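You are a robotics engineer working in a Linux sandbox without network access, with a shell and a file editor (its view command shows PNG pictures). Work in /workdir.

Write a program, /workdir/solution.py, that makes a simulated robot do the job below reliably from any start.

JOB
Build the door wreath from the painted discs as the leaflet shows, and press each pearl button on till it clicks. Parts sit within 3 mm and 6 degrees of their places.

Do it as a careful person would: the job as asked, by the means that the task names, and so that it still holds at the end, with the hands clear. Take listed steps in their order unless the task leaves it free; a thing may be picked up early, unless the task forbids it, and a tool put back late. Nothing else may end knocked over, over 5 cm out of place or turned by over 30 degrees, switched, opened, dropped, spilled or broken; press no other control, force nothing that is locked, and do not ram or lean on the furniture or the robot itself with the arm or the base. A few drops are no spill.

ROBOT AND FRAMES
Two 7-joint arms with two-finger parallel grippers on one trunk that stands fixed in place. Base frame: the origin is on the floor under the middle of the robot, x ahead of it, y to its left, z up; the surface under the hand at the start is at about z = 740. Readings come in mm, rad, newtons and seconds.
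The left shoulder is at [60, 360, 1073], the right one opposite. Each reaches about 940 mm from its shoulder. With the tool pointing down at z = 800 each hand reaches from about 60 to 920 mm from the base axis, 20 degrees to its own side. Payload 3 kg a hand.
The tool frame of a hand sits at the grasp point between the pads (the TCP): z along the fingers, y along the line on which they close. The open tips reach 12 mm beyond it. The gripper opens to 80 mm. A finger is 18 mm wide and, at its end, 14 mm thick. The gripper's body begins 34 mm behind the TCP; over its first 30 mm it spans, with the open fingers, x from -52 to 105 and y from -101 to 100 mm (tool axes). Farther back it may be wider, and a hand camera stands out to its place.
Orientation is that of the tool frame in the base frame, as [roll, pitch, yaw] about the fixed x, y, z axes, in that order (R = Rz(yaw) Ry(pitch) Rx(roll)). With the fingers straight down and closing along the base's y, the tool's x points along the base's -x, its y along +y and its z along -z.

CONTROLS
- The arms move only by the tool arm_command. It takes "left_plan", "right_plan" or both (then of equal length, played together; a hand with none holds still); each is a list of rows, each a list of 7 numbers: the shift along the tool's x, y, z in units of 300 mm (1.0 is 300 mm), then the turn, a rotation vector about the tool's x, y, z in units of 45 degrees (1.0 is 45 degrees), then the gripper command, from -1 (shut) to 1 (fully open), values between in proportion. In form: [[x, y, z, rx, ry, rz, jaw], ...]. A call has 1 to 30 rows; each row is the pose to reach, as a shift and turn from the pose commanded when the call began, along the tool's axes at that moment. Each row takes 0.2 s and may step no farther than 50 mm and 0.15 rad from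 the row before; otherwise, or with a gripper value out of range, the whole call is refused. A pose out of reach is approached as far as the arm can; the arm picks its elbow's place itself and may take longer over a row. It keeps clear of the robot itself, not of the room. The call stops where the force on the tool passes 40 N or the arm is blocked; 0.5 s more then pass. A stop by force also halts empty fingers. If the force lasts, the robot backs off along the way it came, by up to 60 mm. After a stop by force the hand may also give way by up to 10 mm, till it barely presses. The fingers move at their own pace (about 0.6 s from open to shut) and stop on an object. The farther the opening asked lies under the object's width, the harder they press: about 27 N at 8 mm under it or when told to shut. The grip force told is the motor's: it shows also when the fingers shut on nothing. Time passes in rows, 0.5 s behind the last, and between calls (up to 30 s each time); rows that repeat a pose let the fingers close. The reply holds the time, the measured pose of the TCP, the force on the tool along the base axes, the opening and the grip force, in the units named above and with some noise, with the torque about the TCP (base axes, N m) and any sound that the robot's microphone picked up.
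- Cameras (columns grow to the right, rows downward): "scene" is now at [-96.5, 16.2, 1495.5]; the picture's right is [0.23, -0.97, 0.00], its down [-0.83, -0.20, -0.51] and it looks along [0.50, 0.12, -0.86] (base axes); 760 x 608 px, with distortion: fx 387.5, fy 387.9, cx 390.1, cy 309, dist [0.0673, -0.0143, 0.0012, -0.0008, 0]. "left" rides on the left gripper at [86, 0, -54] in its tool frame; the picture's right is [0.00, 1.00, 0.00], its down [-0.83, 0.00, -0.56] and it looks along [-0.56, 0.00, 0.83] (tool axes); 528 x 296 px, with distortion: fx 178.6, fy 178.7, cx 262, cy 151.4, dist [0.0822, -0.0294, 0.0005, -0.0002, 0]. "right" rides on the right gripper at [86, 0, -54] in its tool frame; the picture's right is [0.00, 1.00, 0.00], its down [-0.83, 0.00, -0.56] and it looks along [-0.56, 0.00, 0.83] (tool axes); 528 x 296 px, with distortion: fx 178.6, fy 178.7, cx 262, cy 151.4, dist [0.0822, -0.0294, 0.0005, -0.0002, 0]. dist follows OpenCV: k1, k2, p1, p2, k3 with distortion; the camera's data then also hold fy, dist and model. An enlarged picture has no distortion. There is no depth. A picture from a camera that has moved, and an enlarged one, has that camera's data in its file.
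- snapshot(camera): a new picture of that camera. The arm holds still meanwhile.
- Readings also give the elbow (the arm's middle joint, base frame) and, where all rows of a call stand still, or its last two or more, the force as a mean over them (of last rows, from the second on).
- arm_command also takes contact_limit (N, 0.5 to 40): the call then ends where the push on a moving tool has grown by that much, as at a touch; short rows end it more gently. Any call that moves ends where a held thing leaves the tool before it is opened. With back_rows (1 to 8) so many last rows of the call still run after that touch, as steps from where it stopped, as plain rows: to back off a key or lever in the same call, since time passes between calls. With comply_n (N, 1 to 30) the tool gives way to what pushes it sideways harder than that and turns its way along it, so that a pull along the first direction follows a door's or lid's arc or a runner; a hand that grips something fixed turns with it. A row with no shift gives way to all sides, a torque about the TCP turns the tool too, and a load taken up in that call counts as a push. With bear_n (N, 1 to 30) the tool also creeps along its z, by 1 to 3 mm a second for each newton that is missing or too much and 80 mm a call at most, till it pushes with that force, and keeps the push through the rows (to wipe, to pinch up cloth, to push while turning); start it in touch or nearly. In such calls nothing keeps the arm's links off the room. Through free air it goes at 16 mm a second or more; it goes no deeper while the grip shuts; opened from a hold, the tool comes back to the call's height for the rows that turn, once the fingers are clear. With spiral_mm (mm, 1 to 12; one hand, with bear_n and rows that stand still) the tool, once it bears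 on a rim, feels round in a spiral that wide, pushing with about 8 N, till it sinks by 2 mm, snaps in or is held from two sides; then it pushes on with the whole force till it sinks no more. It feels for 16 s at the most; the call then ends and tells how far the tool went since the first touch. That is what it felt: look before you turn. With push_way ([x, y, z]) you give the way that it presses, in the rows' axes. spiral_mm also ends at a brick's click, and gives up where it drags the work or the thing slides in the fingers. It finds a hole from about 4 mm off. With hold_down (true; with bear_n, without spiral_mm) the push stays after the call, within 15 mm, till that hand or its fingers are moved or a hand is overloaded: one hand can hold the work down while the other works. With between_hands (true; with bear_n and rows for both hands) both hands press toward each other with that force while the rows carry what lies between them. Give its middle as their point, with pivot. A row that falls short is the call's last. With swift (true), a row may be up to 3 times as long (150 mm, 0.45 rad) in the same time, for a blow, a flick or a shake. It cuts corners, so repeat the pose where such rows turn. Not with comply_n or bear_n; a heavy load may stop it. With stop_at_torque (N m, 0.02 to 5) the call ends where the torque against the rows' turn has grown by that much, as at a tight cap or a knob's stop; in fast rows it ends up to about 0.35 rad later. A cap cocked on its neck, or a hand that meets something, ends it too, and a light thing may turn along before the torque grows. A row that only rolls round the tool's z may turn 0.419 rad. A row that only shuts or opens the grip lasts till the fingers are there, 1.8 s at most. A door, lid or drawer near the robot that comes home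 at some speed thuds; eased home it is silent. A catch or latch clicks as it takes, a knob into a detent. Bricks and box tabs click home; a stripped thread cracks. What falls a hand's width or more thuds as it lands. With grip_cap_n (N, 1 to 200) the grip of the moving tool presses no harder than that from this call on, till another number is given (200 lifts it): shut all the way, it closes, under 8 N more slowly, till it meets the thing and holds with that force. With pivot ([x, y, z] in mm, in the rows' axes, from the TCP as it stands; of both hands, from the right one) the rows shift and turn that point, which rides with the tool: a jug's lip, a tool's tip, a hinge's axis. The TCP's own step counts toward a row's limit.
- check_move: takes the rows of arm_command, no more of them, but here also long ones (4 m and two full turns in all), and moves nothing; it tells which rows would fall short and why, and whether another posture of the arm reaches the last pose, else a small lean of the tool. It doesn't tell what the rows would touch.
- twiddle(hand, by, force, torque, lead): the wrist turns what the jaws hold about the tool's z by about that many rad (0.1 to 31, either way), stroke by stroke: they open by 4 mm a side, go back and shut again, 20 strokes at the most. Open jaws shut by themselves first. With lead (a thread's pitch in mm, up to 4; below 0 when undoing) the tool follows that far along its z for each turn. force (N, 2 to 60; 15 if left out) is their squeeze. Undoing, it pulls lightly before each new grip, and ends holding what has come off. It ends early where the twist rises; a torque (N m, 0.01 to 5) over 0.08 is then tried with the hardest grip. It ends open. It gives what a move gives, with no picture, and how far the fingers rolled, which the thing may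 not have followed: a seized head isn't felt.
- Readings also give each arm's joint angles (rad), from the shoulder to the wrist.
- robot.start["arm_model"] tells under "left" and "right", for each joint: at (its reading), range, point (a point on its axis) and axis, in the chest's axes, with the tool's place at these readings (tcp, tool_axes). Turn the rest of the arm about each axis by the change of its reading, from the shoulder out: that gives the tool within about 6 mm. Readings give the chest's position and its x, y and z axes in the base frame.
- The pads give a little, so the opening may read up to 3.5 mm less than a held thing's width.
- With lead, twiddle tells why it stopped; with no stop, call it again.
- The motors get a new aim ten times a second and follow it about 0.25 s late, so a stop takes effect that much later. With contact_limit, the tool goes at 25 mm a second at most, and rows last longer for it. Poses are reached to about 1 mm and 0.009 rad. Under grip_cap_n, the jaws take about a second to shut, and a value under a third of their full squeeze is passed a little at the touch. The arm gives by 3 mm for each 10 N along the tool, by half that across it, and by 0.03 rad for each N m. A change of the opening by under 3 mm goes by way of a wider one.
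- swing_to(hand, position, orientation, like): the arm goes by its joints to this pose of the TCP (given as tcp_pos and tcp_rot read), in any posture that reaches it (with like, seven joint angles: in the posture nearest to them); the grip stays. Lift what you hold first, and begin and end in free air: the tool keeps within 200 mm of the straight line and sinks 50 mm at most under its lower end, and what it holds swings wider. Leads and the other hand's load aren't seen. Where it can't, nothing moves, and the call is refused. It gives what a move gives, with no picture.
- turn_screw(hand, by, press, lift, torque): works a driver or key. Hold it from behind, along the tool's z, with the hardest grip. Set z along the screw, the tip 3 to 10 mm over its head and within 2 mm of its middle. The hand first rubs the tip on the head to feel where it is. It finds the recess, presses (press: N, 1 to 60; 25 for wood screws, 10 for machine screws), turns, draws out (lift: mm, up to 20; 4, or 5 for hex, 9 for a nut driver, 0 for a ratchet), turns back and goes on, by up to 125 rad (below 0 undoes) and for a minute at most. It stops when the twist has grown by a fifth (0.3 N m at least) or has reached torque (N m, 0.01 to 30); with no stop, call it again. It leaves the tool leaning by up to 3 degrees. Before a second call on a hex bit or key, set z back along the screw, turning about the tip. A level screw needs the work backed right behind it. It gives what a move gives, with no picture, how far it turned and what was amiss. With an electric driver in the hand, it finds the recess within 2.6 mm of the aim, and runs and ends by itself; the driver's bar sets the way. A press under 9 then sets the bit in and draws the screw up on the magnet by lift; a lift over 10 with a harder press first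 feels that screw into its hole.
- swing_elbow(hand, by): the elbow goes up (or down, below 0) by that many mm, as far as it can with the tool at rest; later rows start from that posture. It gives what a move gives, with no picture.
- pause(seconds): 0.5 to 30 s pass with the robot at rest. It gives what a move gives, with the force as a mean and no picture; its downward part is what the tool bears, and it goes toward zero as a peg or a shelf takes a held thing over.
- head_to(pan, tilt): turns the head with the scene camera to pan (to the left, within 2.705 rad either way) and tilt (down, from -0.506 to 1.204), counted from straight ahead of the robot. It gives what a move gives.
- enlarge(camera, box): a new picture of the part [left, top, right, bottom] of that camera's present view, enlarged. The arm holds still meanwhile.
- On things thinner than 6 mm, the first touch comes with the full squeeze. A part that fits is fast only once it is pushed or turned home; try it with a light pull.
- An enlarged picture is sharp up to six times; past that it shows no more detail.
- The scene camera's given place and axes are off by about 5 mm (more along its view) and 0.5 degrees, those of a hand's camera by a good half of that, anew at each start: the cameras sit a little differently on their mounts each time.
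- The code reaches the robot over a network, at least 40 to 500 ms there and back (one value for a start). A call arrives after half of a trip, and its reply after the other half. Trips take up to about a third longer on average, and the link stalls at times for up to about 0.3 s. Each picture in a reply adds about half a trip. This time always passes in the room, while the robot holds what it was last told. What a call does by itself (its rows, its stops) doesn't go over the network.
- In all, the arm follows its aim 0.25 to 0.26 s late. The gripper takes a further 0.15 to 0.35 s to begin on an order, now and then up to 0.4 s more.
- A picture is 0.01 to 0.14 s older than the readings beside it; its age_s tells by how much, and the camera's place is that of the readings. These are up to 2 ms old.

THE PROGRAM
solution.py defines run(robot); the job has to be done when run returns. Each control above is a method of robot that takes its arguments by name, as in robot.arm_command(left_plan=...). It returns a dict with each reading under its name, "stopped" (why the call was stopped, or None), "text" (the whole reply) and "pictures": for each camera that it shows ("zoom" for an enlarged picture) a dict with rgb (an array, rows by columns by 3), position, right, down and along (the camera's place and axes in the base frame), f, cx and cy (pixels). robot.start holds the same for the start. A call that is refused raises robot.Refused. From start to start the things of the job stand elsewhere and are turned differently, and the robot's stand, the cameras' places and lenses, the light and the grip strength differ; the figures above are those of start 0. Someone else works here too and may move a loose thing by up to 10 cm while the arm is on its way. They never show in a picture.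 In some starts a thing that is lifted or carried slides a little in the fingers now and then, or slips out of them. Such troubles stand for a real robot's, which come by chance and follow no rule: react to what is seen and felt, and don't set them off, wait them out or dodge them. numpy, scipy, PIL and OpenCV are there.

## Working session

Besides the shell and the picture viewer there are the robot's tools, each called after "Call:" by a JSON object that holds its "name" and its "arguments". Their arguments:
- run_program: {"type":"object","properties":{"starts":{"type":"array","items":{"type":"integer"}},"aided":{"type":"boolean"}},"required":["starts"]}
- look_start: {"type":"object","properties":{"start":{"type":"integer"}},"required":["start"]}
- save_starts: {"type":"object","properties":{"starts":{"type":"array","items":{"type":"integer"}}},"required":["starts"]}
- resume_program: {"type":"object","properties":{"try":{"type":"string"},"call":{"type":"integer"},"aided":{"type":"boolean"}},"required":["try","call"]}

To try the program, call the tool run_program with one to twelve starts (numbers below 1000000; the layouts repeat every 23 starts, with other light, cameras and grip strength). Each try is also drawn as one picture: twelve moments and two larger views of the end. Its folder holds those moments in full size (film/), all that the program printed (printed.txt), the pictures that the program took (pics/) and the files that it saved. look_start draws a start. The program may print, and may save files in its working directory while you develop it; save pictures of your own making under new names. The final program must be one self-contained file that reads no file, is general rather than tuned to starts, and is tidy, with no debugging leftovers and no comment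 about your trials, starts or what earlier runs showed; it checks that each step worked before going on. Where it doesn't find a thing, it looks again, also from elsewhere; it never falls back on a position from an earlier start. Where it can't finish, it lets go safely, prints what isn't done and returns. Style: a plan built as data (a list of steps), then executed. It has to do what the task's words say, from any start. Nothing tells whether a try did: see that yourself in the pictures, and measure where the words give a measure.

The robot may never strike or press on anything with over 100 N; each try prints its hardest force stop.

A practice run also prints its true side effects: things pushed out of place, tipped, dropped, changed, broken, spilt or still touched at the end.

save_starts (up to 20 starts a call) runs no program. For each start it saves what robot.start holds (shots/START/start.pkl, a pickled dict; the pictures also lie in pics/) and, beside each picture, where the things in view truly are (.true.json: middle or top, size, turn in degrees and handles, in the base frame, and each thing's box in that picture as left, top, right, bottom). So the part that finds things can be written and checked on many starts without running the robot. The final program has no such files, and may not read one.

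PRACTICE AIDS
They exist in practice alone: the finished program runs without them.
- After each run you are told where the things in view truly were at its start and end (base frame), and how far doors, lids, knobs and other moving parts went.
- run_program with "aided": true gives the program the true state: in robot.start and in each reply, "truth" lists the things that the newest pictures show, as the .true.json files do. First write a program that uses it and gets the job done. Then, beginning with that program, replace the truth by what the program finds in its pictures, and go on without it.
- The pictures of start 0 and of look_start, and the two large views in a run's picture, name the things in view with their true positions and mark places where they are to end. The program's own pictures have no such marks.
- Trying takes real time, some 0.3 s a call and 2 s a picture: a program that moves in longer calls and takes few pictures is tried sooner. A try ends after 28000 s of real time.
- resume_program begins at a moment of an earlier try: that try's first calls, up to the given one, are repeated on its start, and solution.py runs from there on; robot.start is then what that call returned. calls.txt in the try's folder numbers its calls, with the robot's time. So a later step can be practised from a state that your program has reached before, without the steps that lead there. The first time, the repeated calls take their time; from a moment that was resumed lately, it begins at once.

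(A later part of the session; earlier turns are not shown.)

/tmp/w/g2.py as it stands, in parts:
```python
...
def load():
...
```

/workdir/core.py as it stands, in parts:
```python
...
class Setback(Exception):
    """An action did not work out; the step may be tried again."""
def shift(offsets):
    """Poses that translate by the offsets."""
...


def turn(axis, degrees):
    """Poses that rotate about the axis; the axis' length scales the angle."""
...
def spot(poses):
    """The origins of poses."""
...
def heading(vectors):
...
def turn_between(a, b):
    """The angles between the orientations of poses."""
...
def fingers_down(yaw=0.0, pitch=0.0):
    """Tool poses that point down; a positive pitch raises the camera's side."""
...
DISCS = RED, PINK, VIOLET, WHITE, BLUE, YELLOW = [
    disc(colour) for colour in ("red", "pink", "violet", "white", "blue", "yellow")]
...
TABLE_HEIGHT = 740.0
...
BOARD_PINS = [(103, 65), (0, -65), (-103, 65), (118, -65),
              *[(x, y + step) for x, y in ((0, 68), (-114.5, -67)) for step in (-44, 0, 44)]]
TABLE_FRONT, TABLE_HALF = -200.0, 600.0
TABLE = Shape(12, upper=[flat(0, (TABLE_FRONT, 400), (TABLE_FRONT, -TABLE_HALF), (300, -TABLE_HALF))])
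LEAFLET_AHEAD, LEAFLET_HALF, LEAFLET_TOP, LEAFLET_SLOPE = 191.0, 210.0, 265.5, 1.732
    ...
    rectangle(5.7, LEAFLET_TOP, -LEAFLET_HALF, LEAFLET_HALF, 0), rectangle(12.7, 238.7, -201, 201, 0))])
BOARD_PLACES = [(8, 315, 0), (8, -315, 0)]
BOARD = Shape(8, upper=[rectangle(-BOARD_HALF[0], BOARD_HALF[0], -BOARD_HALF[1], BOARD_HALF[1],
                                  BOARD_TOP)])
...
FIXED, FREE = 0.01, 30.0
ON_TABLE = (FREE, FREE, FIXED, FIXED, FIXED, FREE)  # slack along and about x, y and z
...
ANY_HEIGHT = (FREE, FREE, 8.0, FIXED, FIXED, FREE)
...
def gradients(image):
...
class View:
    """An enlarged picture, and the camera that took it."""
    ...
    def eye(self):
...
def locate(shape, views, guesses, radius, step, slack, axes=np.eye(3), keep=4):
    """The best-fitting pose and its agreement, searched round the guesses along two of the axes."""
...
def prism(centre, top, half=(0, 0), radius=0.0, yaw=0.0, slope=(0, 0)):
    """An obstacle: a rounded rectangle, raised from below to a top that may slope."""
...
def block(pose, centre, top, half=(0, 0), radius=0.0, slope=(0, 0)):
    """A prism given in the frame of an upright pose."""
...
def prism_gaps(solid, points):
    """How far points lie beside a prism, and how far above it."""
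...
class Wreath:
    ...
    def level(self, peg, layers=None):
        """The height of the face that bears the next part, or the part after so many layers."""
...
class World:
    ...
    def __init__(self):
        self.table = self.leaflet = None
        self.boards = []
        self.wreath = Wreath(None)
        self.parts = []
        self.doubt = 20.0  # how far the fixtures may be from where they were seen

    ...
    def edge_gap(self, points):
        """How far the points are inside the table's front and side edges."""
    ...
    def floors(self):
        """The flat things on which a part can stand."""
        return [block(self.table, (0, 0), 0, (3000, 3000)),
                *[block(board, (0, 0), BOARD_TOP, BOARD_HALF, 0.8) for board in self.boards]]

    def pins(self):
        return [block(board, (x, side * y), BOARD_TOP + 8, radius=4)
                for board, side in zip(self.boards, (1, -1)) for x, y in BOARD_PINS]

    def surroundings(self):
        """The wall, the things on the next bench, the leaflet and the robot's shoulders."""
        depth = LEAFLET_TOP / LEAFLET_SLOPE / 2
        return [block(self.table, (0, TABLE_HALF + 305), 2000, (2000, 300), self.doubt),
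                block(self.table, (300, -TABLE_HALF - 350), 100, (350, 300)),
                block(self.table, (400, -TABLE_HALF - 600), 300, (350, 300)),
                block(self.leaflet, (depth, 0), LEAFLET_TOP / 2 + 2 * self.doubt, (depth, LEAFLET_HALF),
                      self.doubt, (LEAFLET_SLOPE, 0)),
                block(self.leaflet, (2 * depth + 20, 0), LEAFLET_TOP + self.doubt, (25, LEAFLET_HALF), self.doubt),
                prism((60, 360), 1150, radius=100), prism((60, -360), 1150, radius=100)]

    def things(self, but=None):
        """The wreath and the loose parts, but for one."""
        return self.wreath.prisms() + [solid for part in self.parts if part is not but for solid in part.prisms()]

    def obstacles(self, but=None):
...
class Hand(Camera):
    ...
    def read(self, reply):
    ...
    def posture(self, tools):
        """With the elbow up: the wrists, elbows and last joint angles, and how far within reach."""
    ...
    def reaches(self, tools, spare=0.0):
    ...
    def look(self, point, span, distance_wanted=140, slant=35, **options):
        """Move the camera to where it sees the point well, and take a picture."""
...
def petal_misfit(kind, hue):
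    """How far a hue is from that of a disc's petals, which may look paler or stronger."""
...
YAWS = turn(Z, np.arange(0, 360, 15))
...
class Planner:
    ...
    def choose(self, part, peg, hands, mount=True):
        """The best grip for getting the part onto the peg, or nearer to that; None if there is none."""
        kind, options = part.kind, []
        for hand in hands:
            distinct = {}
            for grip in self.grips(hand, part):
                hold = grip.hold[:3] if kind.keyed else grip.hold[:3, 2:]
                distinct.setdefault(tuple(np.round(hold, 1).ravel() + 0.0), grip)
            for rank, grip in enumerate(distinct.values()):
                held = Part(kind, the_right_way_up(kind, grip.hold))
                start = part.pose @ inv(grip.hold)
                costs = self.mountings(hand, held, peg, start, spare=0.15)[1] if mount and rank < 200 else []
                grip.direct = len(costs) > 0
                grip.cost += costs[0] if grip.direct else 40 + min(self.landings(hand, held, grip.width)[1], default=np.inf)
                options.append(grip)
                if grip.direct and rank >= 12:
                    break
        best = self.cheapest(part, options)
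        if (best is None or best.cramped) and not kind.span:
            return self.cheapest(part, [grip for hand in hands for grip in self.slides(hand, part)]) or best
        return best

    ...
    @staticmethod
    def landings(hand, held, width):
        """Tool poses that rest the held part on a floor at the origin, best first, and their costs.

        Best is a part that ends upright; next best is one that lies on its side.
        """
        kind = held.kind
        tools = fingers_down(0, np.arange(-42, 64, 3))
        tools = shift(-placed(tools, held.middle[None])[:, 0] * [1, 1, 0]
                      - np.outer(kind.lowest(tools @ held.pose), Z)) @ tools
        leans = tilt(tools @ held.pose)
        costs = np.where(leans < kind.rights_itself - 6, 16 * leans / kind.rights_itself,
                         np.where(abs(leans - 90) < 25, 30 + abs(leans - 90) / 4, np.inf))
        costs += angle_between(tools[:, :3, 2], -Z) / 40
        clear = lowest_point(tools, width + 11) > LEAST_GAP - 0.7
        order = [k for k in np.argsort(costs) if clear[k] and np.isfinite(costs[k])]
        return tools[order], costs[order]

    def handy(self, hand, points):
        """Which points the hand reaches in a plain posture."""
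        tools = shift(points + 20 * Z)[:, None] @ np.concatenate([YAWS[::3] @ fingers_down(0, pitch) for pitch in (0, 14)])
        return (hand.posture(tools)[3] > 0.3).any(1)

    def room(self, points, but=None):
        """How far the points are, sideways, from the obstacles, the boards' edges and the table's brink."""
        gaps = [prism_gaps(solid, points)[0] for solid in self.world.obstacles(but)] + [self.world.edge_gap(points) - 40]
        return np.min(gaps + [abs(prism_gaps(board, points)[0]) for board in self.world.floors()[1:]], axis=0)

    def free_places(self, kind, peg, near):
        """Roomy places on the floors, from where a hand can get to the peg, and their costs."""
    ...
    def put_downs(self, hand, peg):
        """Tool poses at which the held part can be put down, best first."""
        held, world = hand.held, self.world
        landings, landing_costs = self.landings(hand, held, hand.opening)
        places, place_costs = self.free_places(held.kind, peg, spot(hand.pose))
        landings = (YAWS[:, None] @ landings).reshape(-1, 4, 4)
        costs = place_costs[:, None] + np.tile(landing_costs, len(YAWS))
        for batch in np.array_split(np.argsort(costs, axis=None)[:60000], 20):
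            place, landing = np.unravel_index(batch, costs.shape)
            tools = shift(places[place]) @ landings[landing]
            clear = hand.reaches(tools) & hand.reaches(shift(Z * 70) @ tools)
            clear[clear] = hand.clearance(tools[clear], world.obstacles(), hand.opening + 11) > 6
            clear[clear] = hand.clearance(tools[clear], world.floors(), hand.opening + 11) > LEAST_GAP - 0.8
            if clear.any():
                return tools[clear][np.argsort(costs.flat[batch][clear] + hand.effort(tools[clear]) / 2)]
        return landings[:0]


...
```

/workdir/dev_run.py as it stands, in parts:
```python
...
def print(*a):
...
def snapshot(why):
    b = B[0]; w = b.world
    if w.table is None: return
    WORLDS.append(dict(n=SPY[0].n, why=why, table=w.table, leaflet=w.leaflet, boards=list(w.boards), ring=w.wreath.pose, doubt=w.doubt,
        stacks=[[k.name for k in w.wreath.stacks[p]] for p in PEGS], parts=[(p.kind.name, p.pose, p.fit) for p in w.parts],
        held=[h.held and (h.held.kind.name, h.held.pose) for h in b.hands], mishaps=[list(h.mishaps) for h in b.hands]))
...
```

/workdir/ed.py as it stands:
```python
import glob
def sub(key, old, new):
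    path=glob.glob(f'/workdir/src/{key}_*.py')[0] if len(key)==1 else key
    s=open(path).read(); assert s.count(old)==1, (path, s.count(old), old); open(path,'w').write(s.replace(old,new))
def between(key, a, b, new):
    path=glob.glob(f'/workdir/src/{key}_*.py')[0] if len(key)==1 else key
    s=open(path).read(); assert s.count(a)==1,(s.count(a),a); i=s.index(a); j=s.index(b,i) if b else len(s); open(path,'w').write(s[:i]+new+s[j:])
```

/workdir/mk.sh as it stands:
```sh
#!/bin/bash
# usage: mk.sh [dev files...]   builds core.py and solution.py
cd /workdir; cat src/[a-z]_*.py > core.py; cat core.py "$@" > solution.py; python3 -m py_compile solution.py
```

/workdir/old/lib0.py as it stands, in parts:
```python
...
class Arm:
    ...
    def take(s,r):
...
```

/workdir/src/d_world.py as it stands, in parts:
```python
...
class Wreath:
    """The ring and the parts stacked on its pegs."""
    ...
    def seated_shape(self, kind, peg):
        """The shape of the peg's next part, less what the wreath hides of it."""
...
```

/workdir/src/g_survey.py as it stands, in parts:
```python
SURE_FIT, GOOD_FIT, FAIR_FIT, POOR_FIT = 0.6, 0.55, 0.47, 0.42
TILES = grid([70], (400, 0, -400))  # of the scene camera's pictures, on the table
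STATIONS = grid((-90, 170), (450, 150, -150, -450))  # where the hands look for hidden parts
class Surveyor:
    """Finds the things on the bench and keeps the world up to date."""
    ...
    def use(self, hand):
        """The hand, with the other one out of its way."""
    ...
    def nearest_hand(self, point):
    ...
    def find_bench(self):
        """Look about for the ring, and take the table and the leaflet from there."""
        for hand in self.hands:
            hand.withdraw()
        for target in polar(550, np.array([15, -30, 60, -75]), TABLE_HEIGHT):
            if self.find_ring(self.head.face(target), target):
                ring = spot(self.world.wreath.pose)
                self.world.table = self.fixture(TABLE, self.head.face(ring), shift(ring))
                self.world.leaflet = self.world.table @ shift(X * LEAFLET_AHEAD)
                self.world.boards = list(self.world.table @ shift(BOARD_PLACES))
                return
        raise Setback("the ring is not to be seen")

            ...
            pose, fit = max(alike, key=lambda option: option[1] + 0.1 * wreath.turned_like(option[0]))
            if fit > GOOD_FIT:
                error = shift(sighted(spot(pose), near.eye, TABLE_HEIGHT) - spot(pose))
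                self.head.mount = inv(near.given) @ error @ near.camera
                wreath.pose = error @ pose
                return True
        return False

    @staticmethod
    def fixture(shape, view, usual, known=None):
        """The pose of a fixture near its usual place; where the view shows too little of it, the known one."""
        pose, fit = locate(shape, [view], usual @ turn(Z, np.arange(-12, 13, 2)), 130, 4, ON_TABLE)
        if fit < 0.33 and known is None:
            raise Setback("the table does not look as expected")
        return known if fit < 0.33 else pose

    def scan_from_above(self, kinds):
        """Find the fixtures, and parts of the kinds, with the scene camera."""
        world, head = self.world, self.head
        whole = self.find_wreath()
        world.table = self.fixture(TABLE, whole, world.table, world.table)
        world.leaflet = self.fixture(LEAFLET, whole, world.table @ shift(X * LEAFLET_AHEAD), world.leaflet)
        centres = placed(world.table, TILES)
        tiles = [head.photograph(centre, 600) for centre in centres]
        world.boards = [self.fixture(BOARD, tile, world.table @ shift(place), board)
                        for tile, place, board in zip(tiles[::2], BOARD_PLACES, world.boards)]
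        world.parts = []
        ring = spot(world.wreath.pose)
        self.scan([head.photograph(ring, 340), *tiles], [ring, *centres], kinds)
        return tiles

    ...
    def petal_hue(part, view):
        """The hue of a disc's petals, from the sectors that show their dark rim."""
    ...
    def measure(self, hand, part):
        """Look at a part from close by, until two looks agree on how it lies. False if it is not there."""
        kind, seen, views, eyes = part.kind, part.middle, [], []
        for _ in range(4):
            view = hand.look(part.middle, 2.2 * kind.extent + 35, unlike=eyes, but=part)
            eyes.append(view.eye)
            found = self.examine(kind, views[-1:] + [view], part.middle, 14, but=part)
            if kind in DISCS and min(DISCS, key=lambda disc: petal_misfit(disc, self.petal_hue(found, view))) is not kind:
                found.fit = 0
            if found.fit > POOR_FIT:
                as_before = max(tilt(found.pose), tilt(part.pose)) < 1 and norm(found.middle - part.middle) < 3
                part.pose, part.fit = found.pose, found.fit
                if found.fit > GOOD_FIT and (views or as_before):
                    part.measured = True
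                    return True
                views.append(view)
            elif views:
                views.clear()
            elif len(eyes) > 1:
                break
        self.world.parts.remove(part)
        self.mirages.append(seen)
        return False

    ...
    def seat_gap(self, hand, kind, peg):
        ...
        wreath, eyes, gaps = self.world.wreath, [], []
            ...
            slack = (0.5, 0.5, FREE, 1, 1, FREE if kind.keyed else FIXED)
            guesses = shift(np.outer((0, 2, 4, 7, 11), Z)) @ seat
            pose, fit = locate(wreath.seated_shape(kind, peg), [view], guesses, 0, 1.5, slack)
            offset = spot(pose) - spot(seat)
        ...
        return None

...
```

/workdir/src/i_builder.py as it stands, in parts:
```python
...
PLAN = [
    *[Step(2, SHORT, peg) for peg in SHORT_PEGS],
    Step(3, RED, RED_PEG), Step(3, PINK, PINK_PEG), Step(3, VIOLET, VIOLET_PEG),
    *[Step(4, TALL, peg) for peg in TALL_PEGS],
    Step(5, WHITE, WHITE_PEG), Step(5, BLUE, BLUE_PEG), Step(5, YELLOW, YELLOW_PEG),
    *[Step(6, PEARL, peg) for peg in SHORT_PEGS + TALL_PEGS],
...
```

```bash
cd /workdir; python3 - <<'E'
from ed import *
sub('b','''BOARD_PLACES = [(8, 315, 0), (8, -315, 0)]
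''','''BOARD_ASIDE = 315.0
''')
sub('d','''        self.boards = []
''','''        self.boards = {}  # by their side: 1 is left and -1 is right
''')
sub('d','''for board in self.boards]]''','''for board in self.boards.values()]]''')
sub('d','''for board, side in zip(self.boards, (1, -1)) for x, y in BOARD_PINS]''','''for side, board in self.boards.items() for x, y in BOARD_PINS]''')
between('d','''    def surroundings(self):''','''    def things(self''','''    def leaflet_room(self):
        """The room that the leaflet takes; until it has been seen, all the room that it might take."""
        if self.leaflet is None:
            return [block(self.table, (0, 0), LEAFLET_TOP + self.doubt, (TABLE_HALF, TABLE_HALF))]
        depth = LEAFLET_TOP / LEAFLET_SLOPE / 2
        return [block(self.leaflet, (depth, 0), LEAFLET_TOP / 2 + 2 * self.doubt, (depth, LEAFLET_HALF),
                      self.doubt, (LEAFLET_SLOPE, 0)),
                block(self.leaflet, (2 * depth + 20, 0), LEAFLET_TOP + self.doubt, (25, LEAFLET_HALF), self.doubt)]

    def surroundings(self):
        """The wall, the things on the next bench, the robot's shoulders and the leaflet."""
        return [block(self.table, (0, TABLE_HALF + 305), 2000, (2000, 300), self.doubt),
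                block(self.table, (300, -TABLE_HALF - 350), 100, (350, 300)),
                block(self.table, (400, -TABLE_HALF - 600), 300, (350, 300)),
                prism((60, 360), 1150, radius=100), prism((60, -360), 1150, radius=100), *self.leaflet_room()]

''')
sub('g','''SURE_FIT, GOOD_FIT, FAIR_FIT, POOR_FIT = 0.6, 0.55, 0.47, 0.42
''','''# -------------------------------------------------------------------------------- surveying

SURE_FIT, GOOD_FIT, FAIR_FIT, POOR_FIT, FAINT_FIT = 0.6, 0.55, 0.47, 0.42, 0.33
''')
sub('g','''"""Look about for the ring, and take the table and the leaflet from there."""''','''"""Look about for the ring, and for the table's edges round it."""''')
sub('g','''                self.world.leaflet = self.world.table @ shift(X * LEAFLET_AHEAD)
                self.world.boards = list(self.world.table @ shift(BOARD_PLACES))
''','')
between('g','''    @staticmethod
    def fixture(''','''    def scan_from_above''','''    def fixture(self, shape, view, guess, known=None):
        """The pose of a fixture, searched for round the guess.

        Where the view shows too little of it, it is where it has been seen before, or else a hand takes a look.
        """
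        guesses = guess @ turn(Z, np.arange(-12, 13, 2))
        pose, fit = locate(shape, [view], guesses, 130, 4, ON_TABLE)
        if fit < FAINT_FIT and known is None and self.world.table is not None:
            view = self.nearest_hand(spot(guess)).look(spot(guess), 900, 420, 25, aim=(15, 0))
            self.use(None)
            pose, fit = locate(shape, [view], guesses, 130, 4, ANY_HEIGHT)
            pose[2, 3] = TABLE_HEIGHT
        if fit < FAINT_FIT and known is None:
            raise Setback("the bench does not look as expected")
        return known if fit < FAINT_FIT else pose

''')
sub('g','''        world.boards = [self.fixture(BOARD, tile, world.table @ shift(place), board)
                        for tile, place, board in zip(tiles[::2], BOARD_PLACES, world.boards)]
''','''        for side, tile in zip((1, -1), tiles[::2]):
            guess = world.table @ shift(Y * side * BOARD_ASIDE)
            world.boards[side] = self.fixture(BOARD, tile, guess, world.boards.get(side))
''')
sub('g','''            guesses = shift(np.outer((0, 2, 4, 7, 11), Z)) @ seat
''','''            guesses = shift(np.outer(np.arange(0, peg.top - wreath.level(peg) + 4, 3), Z)) @ seat
''')
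sub('g','''            if kind in DISCS and min(DISCS, key=lambda disc: petal_misfit(disc, self.petal_hue(found, view))) is not kind:
                found.fit = 0
''','''            if kind in DISCS:
                hue = self.petal_hue(found, view)
                found.fit *= kind is min(DISCS, key=lambda other: petal_misfit(other, hue))
''')
sub('h','''                grip.cost += costs[0] if grip.direct else 40 + min(self.landings(hand, held, grip.width)[1], default=np.inf)
''','''                if not grip.direct:
                    costs = 40 + self.landings(hand, held, grip.width)[1]
                grip.cost += min(costs, default=np.inf)
''')
sub('h','''        tools = shift(points + 20 * Z)[:, None] @ np.concatenate([YAWS[::3] @ fingers_down(0, pitch) for pitch in (0, 14)])
        return (hand.posture(tools)[3] > 0.3).any(1)
''','''        turns = np.concatenate([YAWS[::3] @ fingers_down(0, pitch) for pitch in (0, 14)])
        return hand.reaches(shift(points + 20 * Z)[:, None] @ turns, 0.3).any(1)
''')
sub('h','''        gaps = [prism_gaps(solid, points)[0] for solid in self.world.obstacles(but)] + [self.world.edge_gap(points) - 40]
        return np.min(gaps + [abs(prism_gaps(board, points)[0]) for board in self.world.floors()[1:]], axis=0)
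''','''        gaps = [prism_gaps(solid, points)[0] for solid in self.world.obstacles(but)]
        gaps += [abs(prism_gaps(board, points)[0]) for board in self.world.floors()[1:]]
        return np.min([*gaps, self.world.edge_gap(points) - 40], axis=0)
''')
sub('h','''    def handy(self, hand, points):''','''    @staticmethod
    def handy(hand, points):''')
sub('dev_run.py','boards=list(w.boards)','boards=dict(w.boards)')
E
tail -c 200 src/f_finding.py | cat -A | tail -4; tail -c 100 src/g_survey.py | cat -A | tail -3; head -3 src/h_planning.py; ./mk.sh; awk 'length>120{print FILENAME": "FNR": "length}' src/*.py
cat > /tmp/w/unused.py <<'E'
import ast,collections,re
src=open('/workdir/core.py').read(); t=ast.parse(src)
loads=collections.Counter(); defs=[]
for n in ast.walk(t):
    if isinstance(n,ast.Name) and isinstance(n.ctx,ast.Load): loads[n.id]+=1
    if isinstance(n,ast.Attribute) and isinstance(n.ctx,ast.Load): loads[n.attr]+=1
for n in ast.walk(t):
    if isinstance(n,(ast.FunctionDef,ast.ClassDef)) and not loads[n.name] and not n.name.startswith('__'): print('def',n.name)
    if isinstance(n,ast.alias) and not loads[n.asname or n.name]: print('import',n.name)
    if isinstance(n,ast.Attribute) and isinstance(n.ctx,ast.Store) and not loads[n.attr]: print('attr',n.attr)
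    if isinstance(n,ast.FunctionDef):
        L={m.id for m in ast.walk(n) if isinstance(m,ast.Name) and isinstance(m.ctx,ast.Load)}
        S={m.id for m in ast.walk(n) if isinstance(m,ast.Name) and isinstance(m.ctx,ast.Store)}|{a.arg for a in n.args.args}
        for x in S-L-{'_'}: print('local',n.name,x)
for n in t.body:
    if isinstance(n,ast.Assign):
        for m in ast.walk(n):
            if isinstance(m,ast.Name) and isinstance(m.ctx,ast.Store) and not loads[m.id]: print('global',m.id)
import builtins
known=set(dir(builtins))|{m.id for m in ast.walk(t) if isinstance(m,ast.Name) and isinstance(m.ctx,ast.Store)}|{n.name for n in ast.walk(t) if isinstance(n,(ast.FunctionDef,ast.ClassDef))}|{a.arg for a in ast.walk(t) if isinstance(a,ast.arg)}|{a.asname or a.name for a in ast.walk(t) if isinstance(a,ast.alias)}|{h.name for h in ast.walk(t) if isinstance(h,ast.ExceptHandler)}
print('undefined',{m.id for m in ast.walk(t) if isinstance(m,ast.Name)}-known)
E
python3 /tmp/w/unused.py; grep -n -B3 "^# ---" core.py | grep -v '^--' | cut -c1-70
```

```text
                                              for pose in poses], axis=0)$
        return self.peaks(response, 0.3, 15)$
$
$
ot(self.world.table)):$
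            raise Setback("the ring is not to be seen")$
        return whole$
# --------------------------------------------------------------------------------- planning

PAD_HALF, PAD_DEPTHS = 7.5, (-8, 11)  # the part of a pad that can be relied on
local __init__ self
local landings hand
undefined set()
12-from scipy.optimize import linear_sum_assignment
13-from scipy.spatial.transform import Rotation
14-
15:# -----------------------------------------------------------------
103-    return turn(Z, yaw) @ turn(Y, 180.0 + np.asarray(pitch))
104-
105-
106:# ----------------------------------------------------------------
297-PEGS = SHORT_PEGS + TALL_PEGS + POSTS
298-
299-
300:# ----------------------------------------------------------------
533-        return view
534-
535-
536:# ----------------------------------------------------------------
775-        return distance(self.surroundings() + self.things(), line,
776-
777-
778:# ----------------------------------------------------------------
1170-        part.pose = pose
1171-
1172-
1173:# ---------------------------------------------------------------
1323-        return self.peaks(response, 0.3, 15)
1324-
1325-
1326:# ---------------------------------------------------------------
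1657-        if not self.find_ring(whole, spot(self.world.table)):
1658-            raise Setback("the ring is not to be seen")
1659-        return whole
1660:# ---------------------------------------------------------------
1894-        return landings[:0]
1895-
1896-
1897:# ---------------------------------------------------------------
```

```bash
cd /workdir; printf '\n\n' >> src/g_survey.py; python3 - <<'E'
from ed import *
sub('h','def landings(hand, held, width):','def landings(held, width):')
sub('h','self.landings(hand, held, grip.width)','self.landings(held, grip.width)')
sub('h','self.landings(hand, held, hand.opening)','self.landings(held, hand.opening)')
sub('g','''130, 4, ANY_HEIGHT)
            pose[2, 3] = TABLE_HEIGHT
''','''130, 4, ON_TABLE)
''')
E
cat > dev_fix.py <<'E'

_fixture = Surveyor.fixture
def fixture(s, shape, view, guess, known=None):
    if known is None and shape is not TABLE:
        import copy; true = _fixture(s, shape, view, guess, guess); view = copy.copy(view); view.rgb = view.rgb * 0; view.gradients = gradients(view.rgb); view.edge_maps = {}
        r = _fixture(s, shape, view, guess, known); print('FIX', spot(r) - spot(true), heading(r[:3, 0]) - heading(true[:3, 0])); return r
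    return _fixture(s, shape, view, guess, known)
Surveyor.fixture = fixture
del PLAN[1:]
E
./mk.sh dev_run.py dev_fix.py
cat > /tmp/w/s7.py <<'E'
import sys; sys.path.insert(0,'/workdir')
from rp import *
import collections
D=collections.defaultdict(list); ims=[]
for k,who,i,n,png,f,c,given,mount,tool,op,guess,pose,fit in pickle.load(open('/tmp/w/seat.pkl','rb')):
    step=PLAN[i]; kind,peg=step.kind,step.peg
    src=types.SimpleNamespace(name='h',mount=mount,pose=tool,opening=op,cast=np.zeros(2))
    v=View(dict(rgb=cv2.imdecode(png,1),f=f,cx=c[0],cy=c[1],position=spot(given),right=given[:3,0],down=given[:3,1],along=given[:3,2]),src)
    w=Wreath(np.eye(4))
    for s in PLAN[:i]: w.stacks[s.peg].append(s.kind)
    off=spot(w.seat(peg))
    seat=guess if who=='seat_gap' else pose@shift(off)
    slack = (0.5, 0.5, FREE, 1, 1, FREE if kind.keyed else FIXED)
    p,ft=locate(w.seated_shape(kind,peg),[v],shift(np.outer(np.arange(0, peg.top - w.level(peg) + 4, 3), Z)) @ seat,0,1.5,slack); o=spot(p)-spot(seat)
    ok=norm(o[:2])<2.5 and turn_between(seat,p)<5
    D[who,kind.name if kind not in DISCS else 'disc'].append([ft*ok,o[2]])
for key in sorted(D):
    a=np.array(D[key]); s=np.sort(a[:,0]); print(key,len(a),s[:5] if key[0]=='seat_gap' else s[::-1][:5],'med %.2f'%np.median(s), np.percentile(a[:,1],[0,50,100]) if key[0]=='seat_gap' else '')
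E
python3 /tmp/w/s7.py
```

```text
('check_peg', 'bow') 19 [0.27 0.27 0.26 0.26 0.26] med 0.23 
('check_peg', 'butterfly') 20 [0.3  0.29 0.27 0.24 0.23] med 0.21 
('check_peg', 'disc') 109 [0.4  0.39 0.39 0.36 0.36] med 0.28 
('check_peg', 'pearl button') 107 [0.4  0.38 0.38 0.38 0.37] med 0.32 
('check_peg', 'short spacer') 57 [0.23 0.23 0.23 0.23 0.22] med 0.19 
('check_peg', 'tall spacer') 55 [0.27 0.25 0.25 0.25 0.25] med 0.19 
('seat_gap', 'bow') 17 [0.47 0.48 0.52 0.55 0.59] med 0.61 [-0.51  0.11  0.62]
('seat_gap', 'butterfly') 17 [0.58 0.58 0.6  0.62 0.63] med 0.65 [-1.31 -0.05  1.16]
('seat_gap', 'disc') 108 [0.6  0.67 0.67 0.67 0.68] med 0.76 [-0.04  0.46  1.02]
('seat_gap', 'pearl button') 102 [0.62 0.69 0.7  0.73 0.74] med 0.86 [0.02 0.93 2.15]
('seat_gap', 'short spacer') 57 [0.59 0.62 0.62 0.64 0.64] med 0.69 [-0.02  1.2   2.32]
('seat_gap', 'tall spacer') 55 [0.54 0.56 0.56 0.57 0.58] med 0.65 [0.34 1.29 2.6 ]
```

Call:
{"name": "run_program", "arguments": {"starts": [2,9,19]}}

```text
start 2: the program ran to its end; ended at 236 s after 195 calls; force stops 0; side effects: none; picture: runs/017_start2/film.png
truly, at the start (base frame, mm): wreath ring middle [521.0, 189.0, 772.0], turned -91.0 degrees; short spacer middle [366.0, 472.0, 755.0], turned 117.0 degrees; violet flower disc middle [364.0, 618.0, 756.0], turned 51.0 degrees; tall spacer middle [497.0, -227.0, 763.0], turned 129.0 degrees; yellow flower disc middle [360.0, -259.0, 756.0], turned -54.0 degrees; short spacer middle [729.0, 477.0, 746.0], turned -176.0 degrees; pink flower disc middle [506.0, 431.0, 756.0], turned 10.0 degrees; tall spacer middle [489.0, -358.0, 754.0], turned 4.0 degrees; blue flower disc middle [503.0, -64.0, 756.0], turned 61.0 degrees; short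 spacer middle [347.0, 358.0, 752.0], turned -8.0 degrees; red flower disc middle [667.0, 626.0, 756.0], turned 58.0 degrees; tall spacer middle [340.0, -104.0, 763.0], turned 24.0 degrees; white flower disc middle [608.0, -192.0, 756.0], turned 161.0 degrees; wooden bow middle [616.0, 432.0, 758.0], turned -90.0 degrees; wooden butterfly middle [623.0, -62.0, 758.0], turned -89.0 degrees; pearl button middle [617.0, 369.0, 757.0], turned 137.0 degrees
truly, at the end (base frame, mm): wreath ring middle [521.0, 189.0, 772.0], turned -91.0 degrees; short spacer middle [437.0, 243.0, 760.0], turned 98.0 degrees; violet flower disc middle [364.0, 618.0, 756.0], turned 51.0 degrees; tall spacer middle [497.0, -227.0, 763.0], turned 129.0 degrees; yellow flower disc middle [360.0, -259.0, 756.0], turned -54.0 degrees; short spacer middle [729.0, 477.0, 746.0], turned -176.0 degrees; pink flower disc middle [506.0, 431.0, 756.0], turned 10.0 degrees; tall spacer middle [489.0, -358.0, 754.0], turned 4.0 degrees; blue flower disc middle [503.0, -64.0, 756.0], turned 61.0 degrees; short spacer middle [347.0, 358.0, 752.0], turned -8.0 degrees; red flower disc middle [667.0, 626.0, 756.0], turned 58.0 degrees; tall spacer middle [340.0, -104.0, 763.0], turned 24.0 degrees; white flower disc middle [608.0, -192.0, 756.0], turned 161.0 degrees; wooden bow middle [616.0, 432.0, 758.0], turned -90.0 degrees; wooden butterfly middle [623.0, -62.0, 758.0], turned -89.0 degrees; pearl button middle [617.0, 369.0, 757.0], turned 137.0 degrees
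[16 22s] >>> FIX [-4.9 -2.  -0. ] -0.40103149676863337
[22 27s] >>> FIX [-4.   0.4  0. ] -0.13634097133841985
[25 35s] >>> FIX [-3.4  2.5 -0. ] 0.007236761683345083
END calls 195 pics 134 robot 236s real 262s cpu 75s done 1

start 9: the program ran to its end; ended at 238 s after 166 calls; force stops 0; side effects: none; picture: runs/017_start9/film.png
truly, at the start (base frame, mm): wreath ring middle [469.0, 261.0, 772.0], turned -89.0 degrees; short spacer middle [323.0, 442.0, 755.0], turned -96.0 degrees; violet flower disc middle [339.0, 710.0, 753.0], turned 169.0 degrees; tall spacer middle [271.0, 7.0, 750.0], turned -86.0 degrees; yellow flower disc middle [371.0, -254.0, 752.0], turned 98.0 degrees; short spacer middle [631.0, 500.0, 751.0], turned 179.0 degrees; pink flower disc middle [456.0, 490.0, 756.0], turned 10.0 degrees; tall spacer middle [591.0, 80.0, 754.0], turned -5.0 degrees; blue flower disc middle [456.0, -10.0, 756.0], turned 60.0 degrees; short spacer middle [364.0, 586.0, 755.0], turned 167.0 degrees; red flower disc middle [735.0, 614.0, 747.0], turned -7.0 degrees; tall spacer middle [264.0, -110.0, 754.0], turned 170.0 degrees; white flower disc middle [576.0, -203.0, 756.0], turned -68.0 degrees; wooden bow middle [566.0, 490.0, 758.0], turned -90.0 degrees; wooden butterfly middle [577.0, -10.0, 758.0], turned -90.0 degrees; pearl button middle [527.0, 784.0, 748.0], turned 95.0 degrees
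truly, at the end (base frame, mm): wreath ring middle [469.0, 261.0, 772.0], turned -89.0 degrees; short spacer middle [382.0, 313.0, 760.0], turned -102.0 degrees; violet flower disc middle [339.0, 710.0, 753.0], turned 169.0 degrees; tall spacer middle [271.0, 7.0, 750.0], turned -86.0 degrees; yellow flower disc middle [371.0, -254.0, 752.0], turned 98.0 degrees; short spacer middle [631.0, 500.0, 751.0], turned 179.0 degrees; pink flower disc middle [456.0, 490.0, 756.0], turned 10.0 degrees; tall spacer middle [591.0, 80.0, 754.0], turned -5.0 degrees; blue flower disc middle [456.0, -10.0, 756.0], turned 60.0 degrees; short spacer middle [364.0, 586.0, 755.0], turned 167.0 degrees; red flower disc middle [735.0, 614.0, 747.0], turned -7.0 degrees; tall spacer middle [264.0, -110.0, 754.0], turned 170.0 degrees; white flower disc middle [576.0, -203.0, 756.0], turned -68.0 degrees; wooden bow middle [566.0, 490.0, 758.0], turned -90.0 degrees; wooden butterfly middle [577.0, -10.0, 758.0], turned -90.0 degrees; pearl button middle [527.0, 784.0, 748.0], turned 95.0 degrees
[16 27s] >>> FIX [ 4.8  4.9 -0. ] -0.5908620669963117
[22 34s] >>> FIX [ 7.8  0.7 -0. ] -0.06889062541972332
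[25 43s] >>> FIX [11.5  2.8 -0. ] -0.01375929808191013
END calls 166 pics 113 robot 238s real 234s cpu 56s done 1

start 19: the program ran to its end; ended at 262 s after 186 calls; force stops 0; side effects: none; picture: runs/017_start19/film.png
truly, at the start (base frame, mm): wreath ring middle [460.0, 296.0, 772.0], turned -88.0 degrees; short spacer middle [399.0, 839.0, 746.0], turned -178.0 degrees; violet flower disc middle [353.0, 670.0, 756.0], turned -90.0 degrees; tall spacer middle [583.0, 66.0, 763.0], turned 126.0 degrees; yellow flower disc middle [316.0, -159.0, 756.0], turned 34.0 degrees; short spacer middle [271.0, 549.0, 746.0], turned -127.0 degrees; pink flower disc middle [456.0, 540.0, 756.0], turned 10.0 degrees; tall spacer middle [307.0, 72.0, 763.0], turned 89.0 degrees; blue flower disc middle [456.0, 40.0, 756.0], turned 60.0 degrees; short spacer middle [578.0, 465.0, 751.0], turned 16.0 degrees; red flower disc middle [618.0, 735.0, 756.0], turned 137.0 degrees; tall spacer middle [266.0, 174.0, 754.0], turned 84.0 degrees; white flower disc middle [634.0, -171.0, 754.0], turned -79.0 degrees; wooden bow middle [566.0, 540.0, 758.0], turned -90.0 degrees; wooden butterfly middle [619.0, -32.0, 758.0], turned -167.0 degrees; pearl button middle [578.0, 610.0, 757.0], turned -177.0 degrees
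truly, at the end (base frame, mm): wreath ring middle [460.0, 296.0, 772.0], turned -88.0 degrees; short spacer middle [399.0, 839.0, 746.0], turned -178.0 degrees; violet flower disc middle [353.0, 670.0, 756.0], turned -90.0 degrees; tall spacer middle [583.0, 66.0, 763.0], turned 126.0 degrees; yellow flower disc middle [316.0, -159.0, 756.0], turned 34.0 degrees; short spacer middle [373.0, 348.0, 760.0], turned -114.0 degrees; pink flower disc middle [456.0, 540.0, 756.0], turned 10.0 degrees; tall spacer middle [307.0, 72.0, 763.0], turned 89.0 degrees; blue flower disc middle [456.0, 40.0, 756.0], turned 60.0 degrees; short spacer middle [578.0, 465.0, 751.0], turned 16.0 degrees; red flower disc middle [618.0, 735.0, 756.0], turned 137.0 degrees; tall spacer middle [266.0, 174.0, 754.0], turned 84.0 degrees; white flower disc middle [634.0, -171.0, 754.0], turned -79.0 degrees; wooden bow middle [566.0, 540.0, 758.0], turned -90.0 degrees; wooden butterfly middle [619.0, -32.0, 758.0], turned -167.0 degrees; pearl button middle [578.0, 610.0, 757.0], turned -177.0 degrees
[16 28s] >>> FIX [-4.6 17.6 -0. ] -0.31320763534639795
[22 34s] >>> FIX [-6.7 11.4  0. ] 1.5417838699347093
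[25 44s] >>> FIX [1.4 9.2 0. ] 0.08432262777255167
END calls 186 pics 135 robot 262s real 269s cpu 69s done 1
```

```bash
cd /workdir; ./mk.sh; python3 /tmp/w/unused.py; wc -l solution.py; grep -n -i -E "open\(|pickle|truth|debug|trial|start [0-9]|TODO" solution.py; grep -n "print(" solution.py | cut -c1-120
```

```text
local __init__ self
undefined set()
2189 solution.py
1951:                print(f"{step}: {setback}")
2000:                print(f"{step}: it is not on its peg")
2007:                    print(f"{step}: it is pressed home, but no click was heard")
2179:                print(f"clearing the hands: {setback}")
2186:        print(f"done: {steps.pop(0)}")
2189:        print(f"NOT DONE: {step}")
```

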